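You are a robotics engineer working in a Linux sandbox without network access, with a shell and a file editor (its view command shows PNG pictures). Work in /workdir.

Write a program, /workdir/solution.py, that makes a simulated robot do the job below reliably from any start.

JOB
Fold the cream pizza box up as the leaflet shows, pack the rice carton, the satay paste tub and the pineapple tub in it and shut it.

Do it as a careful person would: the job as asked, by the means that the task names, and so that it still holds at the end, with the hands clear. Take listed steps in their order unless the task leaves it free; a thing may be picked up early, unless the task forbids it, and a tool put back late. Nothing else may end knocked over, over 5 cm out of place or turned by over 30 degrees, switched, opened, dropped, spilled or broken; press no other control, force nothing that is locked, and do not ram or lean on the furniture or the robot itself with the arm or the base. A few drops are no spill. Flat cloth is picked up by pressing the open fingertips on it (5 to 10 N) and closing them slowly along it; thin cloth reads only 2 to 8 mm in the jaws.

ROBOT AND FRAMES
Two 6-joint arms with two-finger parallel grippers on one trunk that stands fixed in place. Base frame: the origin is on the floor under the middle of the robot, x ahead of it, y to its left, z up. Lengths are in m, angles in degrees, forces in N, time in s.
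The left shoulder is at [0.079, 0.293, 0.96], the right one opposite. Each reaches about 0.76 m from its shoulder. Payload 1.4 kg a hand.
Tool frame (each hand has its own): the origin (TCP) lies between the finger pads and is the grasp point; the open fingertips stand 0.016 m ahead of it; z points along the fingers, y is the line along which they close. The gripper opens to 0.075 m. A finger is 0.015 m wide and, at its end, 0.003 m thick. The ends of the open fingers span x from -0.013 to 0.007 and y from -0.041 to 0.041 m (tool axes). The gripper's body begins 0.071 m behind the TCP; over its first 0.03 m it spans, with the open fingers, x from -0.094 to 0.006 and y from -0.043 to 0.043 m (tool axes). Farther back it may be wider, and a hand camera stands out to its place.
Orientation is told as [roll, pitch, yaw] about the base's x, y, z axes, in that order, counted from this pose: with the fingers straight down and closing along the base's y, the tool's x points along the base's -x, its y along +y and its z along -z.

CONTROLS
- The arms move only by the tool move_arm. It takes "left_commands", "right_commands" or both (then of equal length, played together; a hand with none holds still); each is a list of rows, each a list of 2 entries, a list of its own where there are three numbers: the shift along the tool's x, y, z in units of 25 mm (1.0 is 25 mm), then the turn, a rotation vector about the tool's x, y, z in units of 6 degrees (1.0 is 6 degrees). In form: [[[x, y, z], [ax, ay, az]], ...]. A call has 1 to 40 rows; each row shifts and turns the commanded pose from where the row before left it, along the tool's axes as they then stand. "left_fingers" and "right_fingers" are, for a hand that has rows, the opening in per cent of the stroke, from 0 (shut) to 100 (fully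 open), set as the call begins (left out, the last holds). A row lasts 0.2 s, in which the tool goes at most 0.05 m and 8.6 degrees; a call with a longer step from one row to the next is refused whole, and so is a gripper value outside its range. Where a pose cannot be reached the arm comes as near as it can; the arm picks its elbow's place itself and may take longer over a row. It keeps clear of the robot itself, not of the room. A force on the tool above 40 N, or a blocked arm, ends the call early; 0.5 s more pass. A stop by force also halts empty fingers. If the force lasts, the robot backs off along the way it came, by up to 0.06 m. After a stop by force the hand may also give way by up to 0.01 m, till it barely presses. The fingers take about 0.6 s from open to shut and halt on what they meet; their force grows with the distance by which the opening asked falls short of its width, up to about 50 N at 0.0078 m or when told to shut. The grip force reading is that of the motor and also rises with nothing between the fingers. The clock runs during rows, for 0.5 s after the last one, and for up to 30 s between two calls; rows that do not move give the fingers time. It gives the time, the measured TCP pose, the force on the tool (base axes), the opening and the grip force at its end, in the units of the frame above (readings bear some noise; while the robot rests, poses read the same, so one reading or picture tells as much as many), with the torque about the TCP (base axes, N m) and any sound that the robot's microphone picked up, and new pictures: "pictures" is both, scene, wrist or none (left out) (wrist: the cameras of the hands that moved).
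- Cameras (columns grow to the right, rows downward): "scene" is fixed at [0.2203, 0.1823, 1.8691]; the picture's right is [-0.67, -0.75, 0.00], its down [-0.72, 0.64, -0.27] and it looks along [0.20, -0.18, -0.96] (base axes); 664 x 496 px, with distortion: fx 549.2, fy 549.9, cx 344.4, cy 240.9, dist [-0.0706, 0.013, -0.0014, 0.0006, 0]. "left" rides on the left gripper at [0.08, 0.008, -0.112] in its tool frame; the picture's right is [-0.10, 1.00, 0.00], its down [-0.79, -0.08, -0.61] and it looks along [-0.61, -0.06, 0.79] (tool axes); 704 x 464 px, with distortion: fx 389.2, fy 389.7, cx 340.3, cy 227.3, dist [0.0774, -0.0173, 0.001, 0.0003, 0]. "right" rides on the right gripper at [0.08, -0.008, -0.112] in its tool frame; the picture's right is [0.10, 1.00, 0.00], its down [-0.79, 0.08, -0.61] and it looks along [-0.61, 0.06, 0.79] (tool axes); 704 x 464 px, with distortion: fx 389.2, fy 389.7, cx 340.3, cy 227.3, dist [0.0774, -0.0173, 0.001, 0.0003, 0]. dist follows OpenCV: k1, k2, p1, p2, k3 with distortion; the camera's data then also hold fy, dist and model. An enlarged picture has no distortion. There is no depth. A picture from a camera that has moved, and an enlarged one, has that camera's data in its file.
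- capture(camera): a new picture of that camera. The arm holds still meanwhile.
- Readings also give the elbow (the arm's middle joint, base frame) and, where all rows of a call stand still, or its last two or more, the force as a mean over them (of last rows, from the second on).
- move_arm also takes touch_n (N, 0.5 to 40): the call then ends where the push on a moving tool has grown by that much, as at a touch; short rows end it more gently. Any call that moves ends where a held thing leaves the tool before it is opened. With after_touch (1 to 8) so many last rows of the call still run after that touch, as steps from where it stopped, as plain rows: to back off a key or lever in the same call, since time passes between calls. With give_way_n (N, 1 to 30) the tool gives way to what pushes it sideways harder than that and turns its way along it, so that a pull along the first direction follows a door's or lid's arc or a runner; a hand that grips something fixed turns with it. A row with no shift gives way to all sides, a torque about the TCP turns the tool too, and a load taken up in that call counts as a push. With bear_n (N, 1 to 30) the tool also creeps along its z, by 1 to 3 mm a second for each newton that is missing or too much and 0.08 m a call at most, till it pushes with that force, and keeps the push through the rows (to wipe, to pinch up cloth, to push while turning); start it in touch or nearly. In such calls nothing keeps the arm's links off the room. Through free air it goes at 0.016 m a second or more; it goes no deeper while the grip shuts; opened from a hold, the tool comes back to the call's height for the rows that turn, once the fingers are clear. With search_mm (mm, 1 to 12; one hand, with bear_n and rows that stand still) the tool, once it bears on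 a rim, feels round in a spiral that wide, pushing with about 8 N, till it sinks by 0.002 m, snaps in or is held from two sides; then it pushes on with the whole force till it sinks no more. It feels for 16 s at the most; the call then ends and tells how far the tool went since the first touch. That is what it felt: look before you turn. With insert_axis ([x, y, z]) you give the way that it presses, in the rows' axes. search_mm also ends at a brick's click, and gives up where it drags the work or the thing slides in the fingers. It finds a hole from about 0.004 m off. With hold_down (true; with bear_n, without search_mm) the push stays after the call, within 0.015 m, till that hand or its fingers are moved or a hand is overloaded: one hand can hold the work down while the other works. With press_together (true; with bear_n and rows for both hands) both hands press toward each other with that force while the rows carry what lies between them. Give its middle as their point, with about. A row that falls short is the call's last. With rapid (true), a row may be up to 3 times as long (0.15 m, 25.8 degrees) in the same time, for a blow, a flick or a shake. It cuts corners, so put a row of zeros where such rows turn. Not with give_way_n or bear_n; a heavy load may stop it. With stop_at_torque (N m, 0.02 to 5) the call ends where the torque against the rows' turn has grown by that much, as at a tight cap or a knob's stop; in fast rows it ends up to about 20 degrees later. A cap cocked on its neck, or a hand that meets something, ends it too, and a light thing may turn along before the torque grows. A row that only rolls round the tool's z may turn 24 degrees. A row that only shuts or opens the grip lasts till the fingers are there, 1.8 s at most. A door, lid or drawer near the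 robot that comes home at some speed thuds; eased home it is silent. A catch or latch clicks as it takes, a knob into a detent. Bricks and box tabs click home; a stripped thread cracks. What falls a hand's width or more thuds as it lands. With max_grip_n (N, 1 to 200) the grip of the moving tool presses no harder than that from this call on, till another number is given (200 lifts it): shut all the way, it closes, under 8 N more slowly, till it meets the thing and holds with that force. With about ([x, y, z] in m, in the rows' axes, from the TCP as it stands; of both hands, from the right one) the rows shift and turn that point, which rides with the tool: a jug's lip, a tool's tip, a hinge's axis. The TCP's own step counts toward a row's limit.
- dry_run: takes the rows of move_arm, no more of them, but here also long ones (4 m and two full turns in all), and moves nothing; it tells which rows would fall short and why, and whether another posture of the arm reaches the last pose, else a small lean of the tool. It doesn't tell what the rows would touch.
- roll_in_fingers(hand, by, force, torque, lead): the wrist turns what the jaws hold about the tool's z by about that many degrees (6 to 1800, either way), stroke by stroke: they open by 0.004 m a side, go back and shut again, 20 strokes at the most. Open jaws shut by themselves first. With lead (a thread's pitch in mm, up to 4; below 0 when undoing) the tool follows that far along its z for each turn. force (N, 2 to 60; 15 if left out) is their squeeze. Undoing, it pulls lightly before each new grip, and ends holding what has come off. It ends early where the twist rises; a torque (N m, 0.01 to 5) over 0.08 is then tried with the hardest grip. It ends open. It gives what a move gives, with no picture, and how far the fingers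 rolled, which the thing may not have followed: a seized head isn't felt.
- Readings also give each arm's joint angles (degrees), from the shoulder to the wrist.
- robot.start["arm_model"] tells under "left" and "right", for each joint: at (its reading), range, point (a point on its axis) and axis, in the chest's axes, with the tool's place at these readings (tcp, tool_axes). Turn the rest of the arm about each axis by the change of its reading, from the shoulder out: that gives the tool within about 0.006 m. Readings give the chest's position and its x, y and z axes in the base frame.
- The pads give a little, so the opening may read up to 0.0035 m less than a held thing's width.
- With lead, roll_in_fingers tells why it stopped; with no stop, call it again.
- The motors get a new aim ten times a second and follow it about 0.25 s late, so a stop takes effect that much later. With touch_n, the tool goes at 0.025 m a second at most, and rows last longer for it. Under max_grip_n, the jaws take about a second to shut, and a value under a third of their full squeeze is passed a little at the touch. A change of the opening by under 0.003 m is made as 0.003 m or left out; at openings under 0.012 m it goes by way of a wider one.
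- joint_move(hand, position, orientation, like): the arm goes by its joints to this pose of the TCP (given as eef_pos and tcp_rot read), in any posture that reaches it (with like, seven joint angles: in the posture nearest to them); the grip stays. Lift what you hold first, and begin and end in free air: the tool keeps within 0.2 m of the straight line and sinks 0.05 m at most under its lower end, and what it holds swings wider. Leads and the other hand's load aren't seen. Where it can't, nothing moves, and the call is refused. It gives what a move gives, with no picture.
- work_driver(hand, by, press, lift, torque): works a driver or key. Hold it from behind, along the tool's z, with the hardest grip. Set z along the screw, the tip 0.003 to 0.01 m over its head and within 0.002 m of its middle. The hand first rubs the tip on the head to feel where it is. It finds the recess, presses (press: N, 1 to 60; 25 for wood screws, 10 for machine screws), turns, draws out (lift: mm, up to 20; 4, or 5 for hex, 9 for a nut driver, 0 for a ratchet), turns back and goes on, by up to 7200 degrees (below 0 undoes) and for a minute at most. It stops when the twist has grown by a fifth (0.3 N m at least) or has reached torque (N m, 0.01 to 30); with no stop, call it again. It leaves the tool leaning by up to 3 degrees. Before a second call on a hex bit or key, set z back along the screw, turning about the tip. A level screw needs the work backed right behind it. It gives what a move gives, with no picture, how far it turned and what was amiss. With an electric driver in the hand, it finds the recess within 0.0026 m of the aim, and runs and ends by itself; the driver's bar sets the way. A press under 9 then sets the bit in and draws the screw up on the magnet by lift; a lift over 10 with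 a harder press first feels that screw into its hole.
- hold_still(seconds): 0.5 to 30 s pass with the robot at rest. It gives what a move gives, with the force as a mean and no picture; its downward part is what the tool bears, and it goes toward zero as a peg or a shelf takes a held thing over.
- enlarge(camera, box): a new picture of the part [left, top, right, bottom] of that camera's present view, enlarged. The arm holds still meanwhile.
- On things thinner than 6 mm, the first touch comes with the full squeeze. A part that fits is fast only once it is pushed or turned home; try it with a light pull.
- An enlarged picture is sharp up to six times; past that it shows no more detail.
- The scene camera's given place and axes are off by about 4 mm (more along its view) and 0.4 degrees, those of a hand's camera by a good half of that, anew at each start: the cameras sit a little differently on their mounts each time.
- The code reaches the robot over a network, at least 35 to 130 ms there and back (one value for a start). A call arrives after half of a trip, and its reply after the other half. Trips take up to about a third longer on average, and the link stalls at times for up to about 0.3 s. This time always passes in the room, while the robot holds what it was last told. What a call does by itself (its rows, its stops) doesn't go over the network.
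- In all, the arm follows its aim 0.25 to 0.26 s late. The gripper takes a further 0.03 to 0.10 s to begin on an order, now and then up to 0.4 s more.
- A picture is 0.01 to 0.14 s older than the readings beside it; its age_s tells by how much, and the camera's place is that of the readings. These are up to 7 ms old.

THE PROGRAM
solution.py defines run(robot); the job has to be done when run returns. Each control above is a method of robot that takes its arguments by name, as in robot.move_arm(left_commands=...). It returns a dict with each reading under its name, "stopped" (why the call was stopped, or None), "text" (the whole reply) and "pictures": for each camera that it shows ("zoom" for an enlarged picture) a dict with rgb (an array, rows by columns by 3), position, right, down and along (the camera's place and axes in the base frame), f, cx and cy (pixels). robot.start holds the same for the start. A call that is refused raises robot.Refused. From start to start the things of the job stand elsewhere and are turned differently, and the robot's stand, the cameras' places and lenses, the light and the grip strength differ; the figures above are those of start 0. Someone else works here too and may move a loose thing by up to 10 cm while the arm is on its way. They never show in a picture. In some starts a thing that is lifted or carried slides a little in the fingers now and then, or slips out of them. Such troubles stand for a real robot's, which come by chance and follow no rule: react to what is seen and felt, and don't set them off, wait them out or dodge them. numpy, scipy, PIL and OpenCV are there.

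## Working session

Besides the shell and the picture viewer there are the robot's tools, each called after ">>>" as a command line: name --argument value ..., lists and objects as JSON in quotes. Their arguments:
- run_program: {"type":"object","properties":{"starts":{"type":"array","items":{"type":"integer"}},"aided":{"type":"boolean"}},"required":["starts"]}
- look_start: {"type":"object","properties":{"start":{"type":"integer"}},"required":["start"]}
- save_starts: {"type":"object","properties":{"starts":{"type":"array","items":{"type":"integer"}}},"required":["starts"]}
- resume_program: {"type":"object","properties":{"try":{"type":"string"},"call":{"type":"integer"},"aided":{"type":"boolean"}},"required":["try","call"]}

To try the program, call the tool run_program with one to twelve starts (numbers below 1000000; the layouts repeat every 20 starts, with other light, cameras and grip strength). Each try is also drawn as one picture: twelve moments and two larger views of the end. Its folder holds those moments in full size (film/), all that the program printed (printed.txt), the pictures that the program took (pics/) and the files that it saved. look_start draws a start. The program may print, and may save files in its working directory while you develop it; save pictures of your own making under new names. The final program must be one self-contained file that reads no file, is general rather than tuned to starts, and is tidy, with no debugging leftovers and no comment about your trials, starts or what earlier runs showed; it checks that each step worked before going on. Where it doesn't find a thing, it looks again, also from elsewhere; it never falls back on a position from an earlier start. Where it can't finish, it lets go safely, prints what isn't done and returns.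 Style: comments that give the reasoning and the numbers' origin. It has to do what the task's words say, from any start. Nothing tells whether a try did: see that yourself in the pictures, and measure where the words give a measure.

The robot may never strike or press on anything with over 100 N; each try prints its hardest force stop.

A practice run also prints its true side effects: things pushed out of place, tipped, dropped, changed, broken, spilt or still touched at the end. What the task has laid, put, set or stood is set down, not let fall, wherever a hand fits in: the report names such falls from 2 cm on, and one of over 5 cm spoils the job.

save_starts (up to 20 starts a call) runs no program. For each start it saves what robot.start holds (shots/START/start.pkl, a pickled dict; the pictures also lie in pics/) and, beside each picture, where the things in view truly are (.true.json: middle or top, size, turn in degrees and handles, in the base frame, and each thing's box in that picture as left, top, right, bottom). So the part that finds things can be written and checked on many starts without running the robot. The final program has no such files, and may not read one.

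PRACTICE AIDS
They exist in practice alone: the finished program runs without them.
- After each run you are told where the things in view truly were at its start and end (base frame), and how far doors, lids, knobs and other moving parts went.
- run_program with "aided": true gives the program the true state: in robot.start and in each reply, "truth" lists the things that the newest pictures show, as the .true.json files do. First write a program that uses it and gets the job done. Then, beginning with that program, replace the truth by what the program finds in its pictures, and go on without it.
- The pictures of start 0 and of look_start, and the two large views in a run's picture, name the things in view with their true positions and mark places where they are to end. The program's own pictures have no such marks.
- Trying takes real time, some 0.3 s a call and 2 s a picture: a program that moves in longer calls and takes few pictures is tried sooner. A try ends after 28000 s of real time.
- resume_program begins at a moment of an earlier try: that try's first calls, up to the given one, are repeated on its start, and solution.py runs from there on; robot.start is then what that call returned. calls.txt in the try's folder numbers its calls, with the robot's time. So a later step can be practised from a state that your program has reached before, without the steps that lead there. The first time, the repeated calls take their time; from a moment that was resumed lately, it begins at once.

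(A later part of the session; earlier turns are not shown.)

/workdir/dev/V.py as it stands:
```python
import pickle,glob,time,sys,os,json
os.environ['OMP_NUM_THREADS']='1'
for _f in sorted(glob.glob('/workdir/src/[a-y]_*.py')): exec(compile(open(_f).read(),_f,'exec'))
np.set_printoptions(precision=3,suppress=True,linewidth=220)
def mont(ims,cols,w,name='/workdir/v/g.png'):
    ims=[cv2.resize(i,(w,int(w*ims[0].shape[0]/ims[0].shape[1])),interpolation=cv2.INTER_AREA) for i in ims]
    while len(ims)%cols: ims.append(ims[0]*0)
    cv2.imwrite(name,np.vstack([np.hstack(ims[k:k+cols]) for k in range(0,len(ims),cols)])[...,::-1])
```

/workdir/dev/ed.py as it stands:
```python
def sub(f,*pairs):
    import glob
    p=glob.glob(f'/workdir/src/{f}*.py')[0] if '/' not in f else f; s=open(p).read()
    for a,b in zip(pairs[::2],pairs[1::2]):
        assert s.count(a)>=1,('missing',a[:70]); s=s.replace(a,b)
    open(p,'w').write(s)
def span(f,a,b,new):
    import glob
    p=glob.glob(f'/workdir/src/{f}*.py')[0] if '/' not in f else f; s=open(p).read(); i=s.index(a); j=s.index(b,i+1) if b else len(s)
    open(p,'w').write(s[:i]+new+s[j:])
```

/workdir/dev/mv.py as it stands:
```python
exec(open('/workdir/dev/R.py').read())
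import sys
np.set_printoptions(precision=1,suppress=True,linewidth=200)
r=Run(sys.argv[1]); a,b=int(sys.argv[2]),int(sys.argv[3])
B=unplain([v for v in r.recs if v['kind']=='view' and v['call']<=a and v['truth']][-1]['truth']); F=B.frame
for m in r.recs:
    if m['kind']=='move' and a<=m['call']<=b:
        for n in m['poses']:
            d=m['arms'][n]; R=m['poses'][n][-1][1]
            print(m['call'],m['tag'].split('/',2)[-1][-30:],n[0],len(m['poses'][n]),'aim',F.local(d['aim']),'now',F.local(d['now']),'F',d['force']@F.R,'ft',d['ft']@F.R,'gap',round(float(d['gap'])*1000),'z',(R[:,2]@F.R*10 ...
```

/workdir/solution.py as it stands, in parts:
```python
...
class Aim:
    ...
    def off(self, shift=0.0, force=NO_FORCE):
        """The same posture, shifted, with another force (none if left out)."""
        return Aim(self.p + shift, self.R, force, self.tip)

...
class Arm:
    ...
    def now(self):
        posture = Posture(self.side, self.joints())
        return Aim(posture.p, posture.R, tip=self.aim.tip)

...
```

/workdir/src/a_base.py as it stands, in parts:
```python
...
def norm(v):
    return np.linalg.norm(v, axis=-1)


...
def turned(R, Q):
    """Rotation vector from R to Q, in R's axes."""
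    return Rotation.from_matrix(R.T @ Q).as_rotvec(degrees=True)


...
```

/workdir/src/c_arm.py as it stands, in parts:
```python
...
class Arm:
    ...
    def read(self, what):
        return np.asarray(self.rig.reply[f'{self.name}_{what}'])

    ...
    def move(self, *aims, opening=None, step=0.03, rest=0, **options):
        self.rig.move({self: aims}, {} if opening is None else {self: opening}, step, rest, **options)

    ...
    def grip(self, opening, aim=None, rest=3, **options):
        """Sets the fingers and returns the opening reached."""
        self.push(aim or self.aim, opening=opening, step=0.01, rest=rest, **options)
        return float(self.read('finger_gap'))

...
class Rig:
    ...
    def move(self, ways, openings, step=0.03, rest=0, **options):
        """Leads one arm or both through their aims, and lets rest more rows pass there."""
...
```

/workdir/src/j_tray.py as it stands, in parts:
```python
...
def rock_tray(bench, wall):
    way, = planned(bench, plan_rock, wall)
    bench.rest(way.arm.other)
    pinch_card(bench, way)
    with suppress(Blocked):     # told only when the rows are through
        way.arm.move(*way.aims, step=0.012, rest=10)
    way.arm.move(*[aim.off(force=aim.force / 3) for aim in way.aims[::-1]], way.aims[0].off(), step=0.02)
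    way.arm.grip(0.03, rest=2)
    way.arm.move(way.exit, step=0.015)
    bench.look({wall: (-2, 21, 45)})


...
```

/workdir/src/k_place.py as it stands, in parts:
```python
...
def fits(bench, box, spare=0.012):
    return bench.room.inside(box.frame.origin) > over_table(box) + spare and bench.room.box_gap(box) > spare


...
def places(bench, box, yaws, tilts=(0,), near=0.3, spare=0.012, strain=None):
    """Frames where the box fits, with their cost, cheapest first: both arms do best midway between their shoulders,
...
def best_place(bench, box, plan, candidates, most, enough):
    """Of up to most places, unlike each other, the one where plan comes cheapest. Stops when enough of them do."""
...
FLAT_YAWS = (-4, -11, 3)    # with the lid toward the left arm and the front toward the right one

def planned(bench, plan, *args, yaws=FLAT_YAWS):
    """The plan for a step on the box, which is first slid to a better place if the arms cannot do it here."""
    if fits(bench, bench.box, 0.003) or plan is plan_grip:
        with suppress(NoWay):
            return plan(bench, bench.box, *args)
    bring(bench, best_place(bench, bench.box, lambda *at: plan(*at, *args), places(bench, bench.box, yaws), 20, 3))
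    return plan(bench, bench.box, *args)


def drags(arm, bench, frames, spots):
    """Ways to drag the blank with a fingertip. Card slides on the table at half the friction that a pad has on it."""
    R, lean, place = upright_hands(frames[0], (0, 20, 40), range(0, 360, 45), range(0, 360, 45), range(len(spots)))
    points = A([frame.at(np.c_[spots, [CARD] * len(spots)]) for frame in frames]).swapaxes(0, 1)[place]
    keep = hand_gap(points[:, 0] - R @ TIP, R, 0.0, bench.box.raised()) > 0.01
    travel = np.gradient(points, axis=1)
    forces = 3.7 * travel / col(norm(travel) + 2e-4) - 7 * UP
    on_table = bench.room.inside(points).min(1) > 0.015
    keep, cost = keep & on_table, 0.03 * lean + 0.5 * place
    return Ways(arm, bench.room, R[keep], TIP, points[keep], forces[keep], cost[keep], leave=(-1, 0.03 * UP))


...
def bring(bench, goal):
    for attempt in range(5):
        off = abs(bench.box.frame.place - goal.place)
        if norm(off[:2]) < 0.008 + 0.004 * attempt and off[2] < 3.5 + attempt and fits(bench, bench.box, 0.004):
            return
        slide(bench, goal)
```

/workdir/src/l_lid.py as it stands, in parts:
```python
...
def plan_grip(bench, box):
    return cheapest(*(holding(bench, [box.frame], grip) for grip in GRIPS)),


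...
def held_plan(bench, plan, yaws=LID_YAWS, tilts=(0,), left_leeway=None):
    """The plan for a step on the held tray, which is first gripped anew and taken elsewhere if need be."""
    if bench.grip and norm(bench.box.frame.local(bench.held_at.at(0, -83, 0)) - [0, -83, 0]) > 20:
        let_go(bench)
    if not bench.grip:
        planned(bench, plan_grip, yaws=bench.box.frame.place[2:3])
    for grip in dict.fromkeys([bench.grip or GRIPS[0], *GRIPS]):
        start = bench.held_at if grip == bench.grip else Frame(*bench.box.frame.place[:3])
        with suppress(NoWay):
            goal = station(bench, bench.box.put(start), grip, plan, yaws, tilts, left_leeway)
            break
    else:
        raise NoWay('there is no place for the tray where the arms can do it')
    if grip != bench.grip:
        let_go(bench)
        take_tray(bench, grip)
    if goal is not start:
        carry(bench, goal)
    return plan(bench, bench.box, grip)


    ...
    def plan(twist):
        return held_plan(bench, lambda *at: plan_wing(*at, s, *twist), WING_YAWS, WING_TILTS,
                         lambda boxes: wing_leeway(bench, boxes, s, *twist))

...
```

```bash
cd /workdir; python3 - <<'E'
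exec(open('/workdir/dev/ed.py').read())
span('k_','def planned(','def drags(','''def make_way_for(bench, plan, yaws):
    """Slides the box to where a plan can be carried out."""
    bring(bench, best_place(bench, bench.box, plan, places(bench, bench.box, yaws), 20, 3))


def planned(bench, plan, *args):
    """The plan for a step on the blank, which is first slid to a better place if the arms cannot do it here."""
    if fits(bench, bench.box, 0.003):
        with suppress(NoWay):
            return plan(bench, bench.box, *args)
    make_way_for(bench, lambda *at: plan(*at, *args), FLAT_YAWS)
    return plan(bench, bench.box, *args)


''')
sub('l_','''    if not bench.grip:
        planned(bench, plan_grip, yaws=bench.box.frame.place[2:3])
''','''    if not bench.grip:
        try:
            plan_grip(bench, bench.box)
        except NoWay:
            make_way_for(bench, plan_grip, bench.box.frame.place[2:3])
''')
span('j_','''    with suppress(Blocked):     # told only when the rows are through
        way.arm.move(*way.aims, step=0.012, rest=10)''','''    way.arm.grip(0.03, rest=2)''','''    with suppress(Setback):     # whatever ends the rocking, the tray has first to be set down again
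        way.arm.move(*way.aims, step=0.012, rest=10)
    reached = np.argmin([norm(turned(way.arm.now().R, aim.R)) for aim in way.aims])
    way.arm.move(*[aim.off(force=aim.force / 3) for aim in way.aims[reached::-1]], way.aims[0].off(), step=0.02)
''')
E
for s in 0 1 4 10 12 14 7; do echo $s; dev/lg 094_start$s | grep -E 'tip_bl' | grep -v '~' | cut -c1-150; done; python3 dev/mv.py 094_start4 100 204 | grep -v '/go' | grep -v settle | cut -c1-200
```

```text
0
[101 196] tip_blank 1  -> 436,193,-3  -> 436,192,-2 s+9
[124 252] tip_blank 1  -> 436,192,-2 s+17
[148 295] tip_blank -1
1
[120 213] tip_blank 1  -> 375,212,-0  -> 375,212,-0 s+8
[143 266] tip_blank 1  -> 375,212,0  -> 375,212,-0 s+17
[166 305] tip_blank -1  -> 375,212,0  -> 375,212,-0 s+27 s-14
4
[104 198] tip_blank 1  -> 370,130,-8  -> 369,129,-8 s+9
[127 252] tip_blank 1
[158 315] tip_blank -1
10
[126 223] tip_blank 1  -> 376,110,-2  -> 376,109,-1 s+6
[149 277] tip_blank 1  -> 376,109,-1 s+17
[172 316] tip_blank -1  -> 376,109,-1 s+24 s-16
12
[123 213] tip_blank 1  -> 384,130,-0  -> 385,129,0 s+6
[146 267] tip_blank 1  -> 385,129,0 s+17
[170 306] tip_blank -1  -> 385,128,1 s+26 s-15
14
[77 152] tip_blank 1  -> 382,41,-4
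[106 212] tip_blank 1  -> 386,37,-1 s+17
[128 255] tip_blank -1  -> 385,37,-2 s+26 s-15
7
[135 233] tip_blank 1  -> 430,202,-9
[166 298] tip_blank 1  -> 432,199,-8 s+17
[188 342] tip_blank -1
108 held_down/play l 1 aim [93.8 27.6 11. ] now [93.3 27.3 12.2] F [0. 0. 0.] ft [-1.   0.6  0.4] gap 0 z [ -0.2  -0.3 -10. ] x [-5.1 -8.6  0.3]
111 held_down/play l 8 aim [93.8 27.6  3. ] now [93.1 29.9  1.3] F [ 0.  0. -5.] ft [-3.9  0.2  5.1] gap 0 z [ -0.5  -0.  -10. ] x [-5.1 -8.6  0.3]
112 held_down/play l 5 aim [93.8 27.6  3. ] now [92.5 30.1 -0.6] F [  0.   0. -20.] ft [ 0.7  0.8 20.1] gap 0 z [-1.3  0.7 -9.9] x [-5.1 -8.6  0.1]
114 catch_edge/play r 1 aim [-135.8   -0.1    9. ] now [-136.6   -1.4   13.5] F [0. 0. 0.] ft [-0.6 -1.1  0.7] gap 60 z [ 1.7  7.  -7. ] x [ 1.4 -7.2 -6.8]
117 catch_edge/play r 9 aim [-135.8   -0.1    1. ] now [-136.6    0.3    4.1] F [ 0.  0. -2.] ft [-0.9 -2.3  6.6] gap 60 z [ 1.6  6.7 -7.3] x [ 1.3 -7.4 -6.5]
118 catch_edge/play r 14 aim [-126.8   -0.2    1. ] now [-124.8   -2.7    3.6] F [ 7.  -0.1 -2. ] ft [-7.6 -3.1  4.4] gap 60 z [ 3.2  6.6 -6.8] x [ 1.4 -7.4 -6.5]
119 play r 27 aim [-52.9  -1.  160.4] now [-28.6  -6.1 156.9] F [ 4.1 -0.  -1.8] ft [-0.2 -1.2 -0.2] gap 60 z [ 2.6  6.8 -6.9] x [ 1.5 -7.3 -6.6]
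120 ease_back/play r 16 aim [-141.7   -0.1   77.1] now [-138.6    1.4   74. ] F [0. 0. 0.] ft [ 0.4  1.6 -0.9] gap 60 z [ 1.7  7.  -6.9] x [ 1.4 -7.1 -6.9]
121 held_down/play l 8 aim [93.8 27.6 33. ] now [92.2 27.1 27. ] F [0. 0. 0.] ft [ 2.6  0.  -0.4] gap 0 z [ -0.2  -0.3 -10. ] x [-5.1 -8.6  0.4]
132 held_down/play l 1 aim [92.6 48.1 11.2] now [92.  49.6 11.7] F [0. 0. 0.] ft [-1.3  0.4  0.2] gap 0 z [-0.1 -5.2 -8.5] x [-0.   8.5 -5.2]
135 held_down/play l 8 aim [92.6 48.1  3.2] now [92.3 48.1  4.8] F [ 0.  0. -5.] ft [-0.9 -0.1  5.5] gap 0 z [-0.5 -5.  -8.7] x [-0.2  8.7 -5. ]
136 held_down/play l 6 aim [92.6 48.1  3.2] now [91.2 50.2  2.2] F [  0.   0. -20.] ft [-1.4  0.8 21.4] gap 0 z [-1.6 -4.2 -8.9] x [-0.7  9.1 -4.2]
138 catch_edge/play r 1 aim [-137.    -0.6    9.1] now [-138.3   -2.1   11.2] F [0. 0. 0.] ft [-0.4  0.7  0.6] gap 60 z [ 2.   5.3 -8.2] x [ 1.  -8.5 -5.3]
141 catch_edge/play r 8 aim [-137.    -0.6    1.1] now [-137.5    0.2    4. ] F [ 0.  0. -2.] ft [-0.6 -0.9  5.2] gap 60 z [ 1.9  5.1 -8.4] x [ 1.  -8.6 -5. ]
142 catch_edge/play r 14 aim [-128.    -0.7    1.1] now [-120.9   -3.4    4.2] F [ 7. -0. -2.] ft [-7.6 -1.1  1.9] gap 60 z [ 3.4  5.  -7.9] x [ 0.9 -8.6 -5. ]
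143 play r 28 aim [-53.   -1.3 159.9] now [-68.4  -8.2 123.3] F [ 4.1 -0.  -1.8] ft [-3.4 -1.2  0.5] gap 60 z [ 2.9  5.2 -8. ] x [ 1.  -8.5 -5.1]
144 play l 8 aim [91.9 50.   2.3] now [98.1 48.9  9.3] F [0. 0. 0.] ft [3.  1.2 2.7] gap 0 z [-0.1 -5.1 -8.6] x [ 0.   8.6 -5.1]
145 play l 6 aim [92.1 64.5 58.6] now [89.3 63.  54.1] F [0. 0. 0.] ft [ 0.4  0.1 -1.1] gap 0 z [-0.1 -5.1 -8.6] x [-0.   8.6 -5.1]
146 play r 5 aim [-55.3 -12.5 124.2] now [-74.3 -16.8  94.6] F [0. 0. 0.] ft [-1.5 -2.4 -0.7] gap 60 z [ 2.8  4.9 -8.2] x [ 0.9 -8.7 -4.9]
147 grip/push/play r 4 aim [-55.3 -12.5 124.2] now [-74.6 -16.3  95.3] F [0. 0. 0.] ft [-0.1 -0.8 -0.5] gap 75 z [ 2.8  4.9 -8.2] x [ 0.9 -8.7 -4.9]
148 play r 6 aim [-63.8 -26.1 179.5] now [-84.  -28.1 150.1] F [0. 0. 0.] ft [-0.7 -0.3 -1.1] gap 75 z [ 2.8  5.  -8.2] x [ 0.9 -8.7 -4.9]
163 planned/bring/slide/play l 1 aim [ 19.3 211.9  11.5] now [ 21.1 212.7  13.2] F [0. 0. 0.] ft [-0.4 -0.2  0.2] gap 0 z [ -0.1  -0.3 -10. ] x [-9.9 -1.   0.1]
165 planned/bring/slide/play r 1 aim [  52.7 -111.4   11. ] now [  51.2 -113.8   12.5] F [0. 0. 0.] ft [-1.  -1.   1.1] gap 0 z [  0.1   0.3 -10. ] x [-7.6  6.5  0.1]
167 planned/bring/slide/play l 10 aim [ 19.3 211.9   3.5] now [ 17.4 212.    1.8] F [ 0.  0. -7.] ft [1.8 0.9 8.5] gap 0 z [ -0.3  -0.4 -10. ] x [-9.9 -1.   0.3]
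167 planned/bring/slide/play r 10 aim [  52.7 -111.4    3. ] now [  52.6 -112.9   -0.2] F [ 0.  0. -7.] ft [-3.1 -1.   6. ] gap 0 z [ -0.1  -0.3 -10. ] x [-7.6  6.5 -0.1]
168 planned/bring/slide/play l 5 aim [-37.6 198.1   3. ] now [-40.6 198.5   2.3] F [-3.5 -0.9 -7. ] ft [3.9 1.  9.3] gap 0 z [-1.4 -0.6 -9.9] x [-9.8 -1.   1.5]
168 planned/bring/slide/play r 5 aim [  20.4 -121.7    3. ] now [  14.5 -123.8    1. ] F [-3.5 -1.1 -7. ] ft [3.7 2.7 7.1] gap 0 z [-1.  -0.8 -9.9] x [-7.7  6.3  0.3]
169 ned/bring/slide/lead/push/play l 1 aim [-39.8 197.5  -1.2] now [-41.1 198.7   1.8] F [-3.5 -0.9 -7. ] ft [ 4.7  1.1 13.9] gap 0 z [-1.4 -0.6 -9.9] x [-9.8 -1.   1.5]
170 ned/bring/slide/lead/push/play l 1 aim [-39.8 197.5  -1.2] now [-40.6 197.5   2. ] F [-3.5 -0.9 -7. ] ft [ 4.9  2.7 13.1] gap 0 z [-1.3 -0.6 -9.9] x [-9.8 -1.   1.4]
171 ned/bring/slide/lead/push/play l 1 aim [-39.8 197.5  -1.2] now [-40.2 197.7   1.9] F [-3.5 -0.9 -7. ] ft [ 4.9  2.7 15. ] gap 0 z [-1.3 -0.6 -9.9] x [-9.9 -1.   1.4]
172 ned/bring/slide/lead/push/play r 1 aim [  18.3 -122.3   -1.2] now [  14.4 -123.7    0.6] F [-3.5 -1.1 -7. ] ft [ 3.1  1.3 10.6] gap 0 z [-1.  -0.8 -9.9] x [-7.7  6.3  0.3]
173 ned/bring/slide/lead/push/play r 1 aim [  18.3 -122.3   -1.2] now [  15.  -123.4    0.7] F [-3.5 -1.1 -7. ] ft [4.3 1.5 8.7] gap 0 z [-0.8 -0.7 -9.9] x [-7.7  6.4  0.2]
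174 ned/bring/slide/lead/push/play r 1 aim [  18.3 -122.3   -1.2] now [  15.2 -123.5    0.6] F [-3.5 -1.1 -7. ] ft [3.9 2.4 8.8] gap 0 z [-0.7 -0.7 -9.9] x [-7.7  6.4  0.1]
175 planned/bring/slide/play l 9 aim [-37.6 198.1  33. ] now [-41.1 198.3  27.8] F [0. 0. 0.] ft [ 0.9  0.3 -0.1] gap 0 z [ -0.2  -0.3 -10. ] x [-9.9 -1.   0.2]
175 planned/bring/slide/play r 9 aim [  20.4 -121.7   33. ] now [  19.7 -120.4   28.9] F [0. 0. 0.] ft [-0.1  0.5 -1.3] gap 0 z [  0.1   0.3 -10. ] x [-7.6  6.5  0.2]
184 held_down/play r 1 aim [-93.5   4.6  11. ] now [-92.6   3.8  15.3] F [0. 0. 0.] ft [ 0.4 -0.   0.3] gap 0 z [ 1.5  2.4 -9.6] x [ 1.3 -9.7 -2.3]
187 held_down/play r 9 aim [-93.5   4.6   3. ] now [-94.2   6.5   4.8] F [ 0.  0. -5.] ft [-0.2 -1.2  6.1] gap 0 z [ 1.1  2.  -9.7] x [ 1.3 -9.7 -1.9]
188 held_down/play r 7 aim [-93.5   4.6   3. ] now [-95.8   5.6   1.4] F [  0.   0. -20.] ft [-0.9  0.2 20.6] gap 0 z [  0.2   0.5 -10. ] x [ 1.1 -9.9 -0.5]
191 catch_edge/play l 1 aim [131.4  35.3  13.6] now [130.4  35.2  15.2] F [0. 0. 0.] ft [ 0.6 -0.1  0.6] gap 60 z [-1.1 -3.  -9.5] x [-1.7  9.4 -2.8]
194 catch_edge/play l 4 aim [131.4  35.3   5.6] now [133.7  36.1   7.1] F [0. 0. 0.] ft [0.5 0.3 0.2] gap 60 z [-1.1 -3.  -9.5] x [-1.7  9.4 -2.8]
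195 catch_edge/play l 17 aim [122.5  34.1   5.6] now [115.6  36.1   3.6] F [-6.9 -0.9  0. ] ft [2.8 0.1 2. ] gap 60 z [-3.2 -3.  -9. ] x [-2.5  9.4 -2.2]
196 play l 28 aim [ 39.1  22.7 158. ] now [ 36.   25.2 149.3] F [-4.1 -0.6 -1.8] ft [ 3.8 -0.3  0.4] gap 60 z [-2.4 -3.  -9.2] x [-2.2  9.4 -2.4]
197 ease_back/play l 17 aim [134.8  35.8  81.1] now [133.9  37.5  74.3] F [0. 0. 0.] ft [-1.1  0.5 -1.6] gap 60 z [-1.1 -3.  -9.5] x [-1.7  9.4 -2.8]
198 held_down/play r 11 aim [-93.5   4.6  33. ] now [-94.2   3.4  26.4] F [0. 0. 0.] ft [1.4 3.7 0. ] gap 0 z [ 1.4  2.5 -9.6] x [ 1.3 -9.6 -2.3]
```

```bash
cd /workdir; python3 dev/fake.py 6 | cut -c1-900; grep -E '==|!|#' /tmp/fk_b.txt | cut -c1-700 | tail -n +3
```

```text
== 6 ok sim 1099 cpu 68 calls 592 pics 117
get_bearings t=44 cpu=1;slide [330, 243, 28, 0];slide [350, 243, -4, 0];lay_out t=126 cpu=3;slide [330, 243, -11, 0];slide [370, 243, 3, 0];fold_tray t=691 cpu=31;carry [380, 130, 65, 20];wing+ -> 57 cost 1.5 grip (32, -15);carry [390, 130, 75, 10];wing+ -> 88 cost 4.3 grip (32, -15);carry [380, 130, 65, 20];wing- -> 57 cost 1.5 grip (32, -15);carry [380, 143, 65, 10];wing- -> 88 cost 2.1 grip (32, -15);carry [380, 180, 0, 0];carry [380, 143, 9, 0];fold_lid t=976 cpu=27;fill t=1045 cpu=4;close t=1099 cpu=2
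== 7 ok sim 982 cpu 51 calls 517 pics 99
== 8 ok sim 1038 cpu 56 calls 551 pics 105
== 9 ok sim 997 cpu 52 calls 525 pics 96
== 10 ok sim 1021 cpu 53 calls 521 pics 96
== 11 ok sim 972 cpu 49 calls 517 pics 96
== 12 ok sim 988 cpu 50 calls 526 pics 99
```

```bash
cd /workdir; cp -r src bak/src_098; dev/mk film=curl_front
```

```text
3006 lines
```

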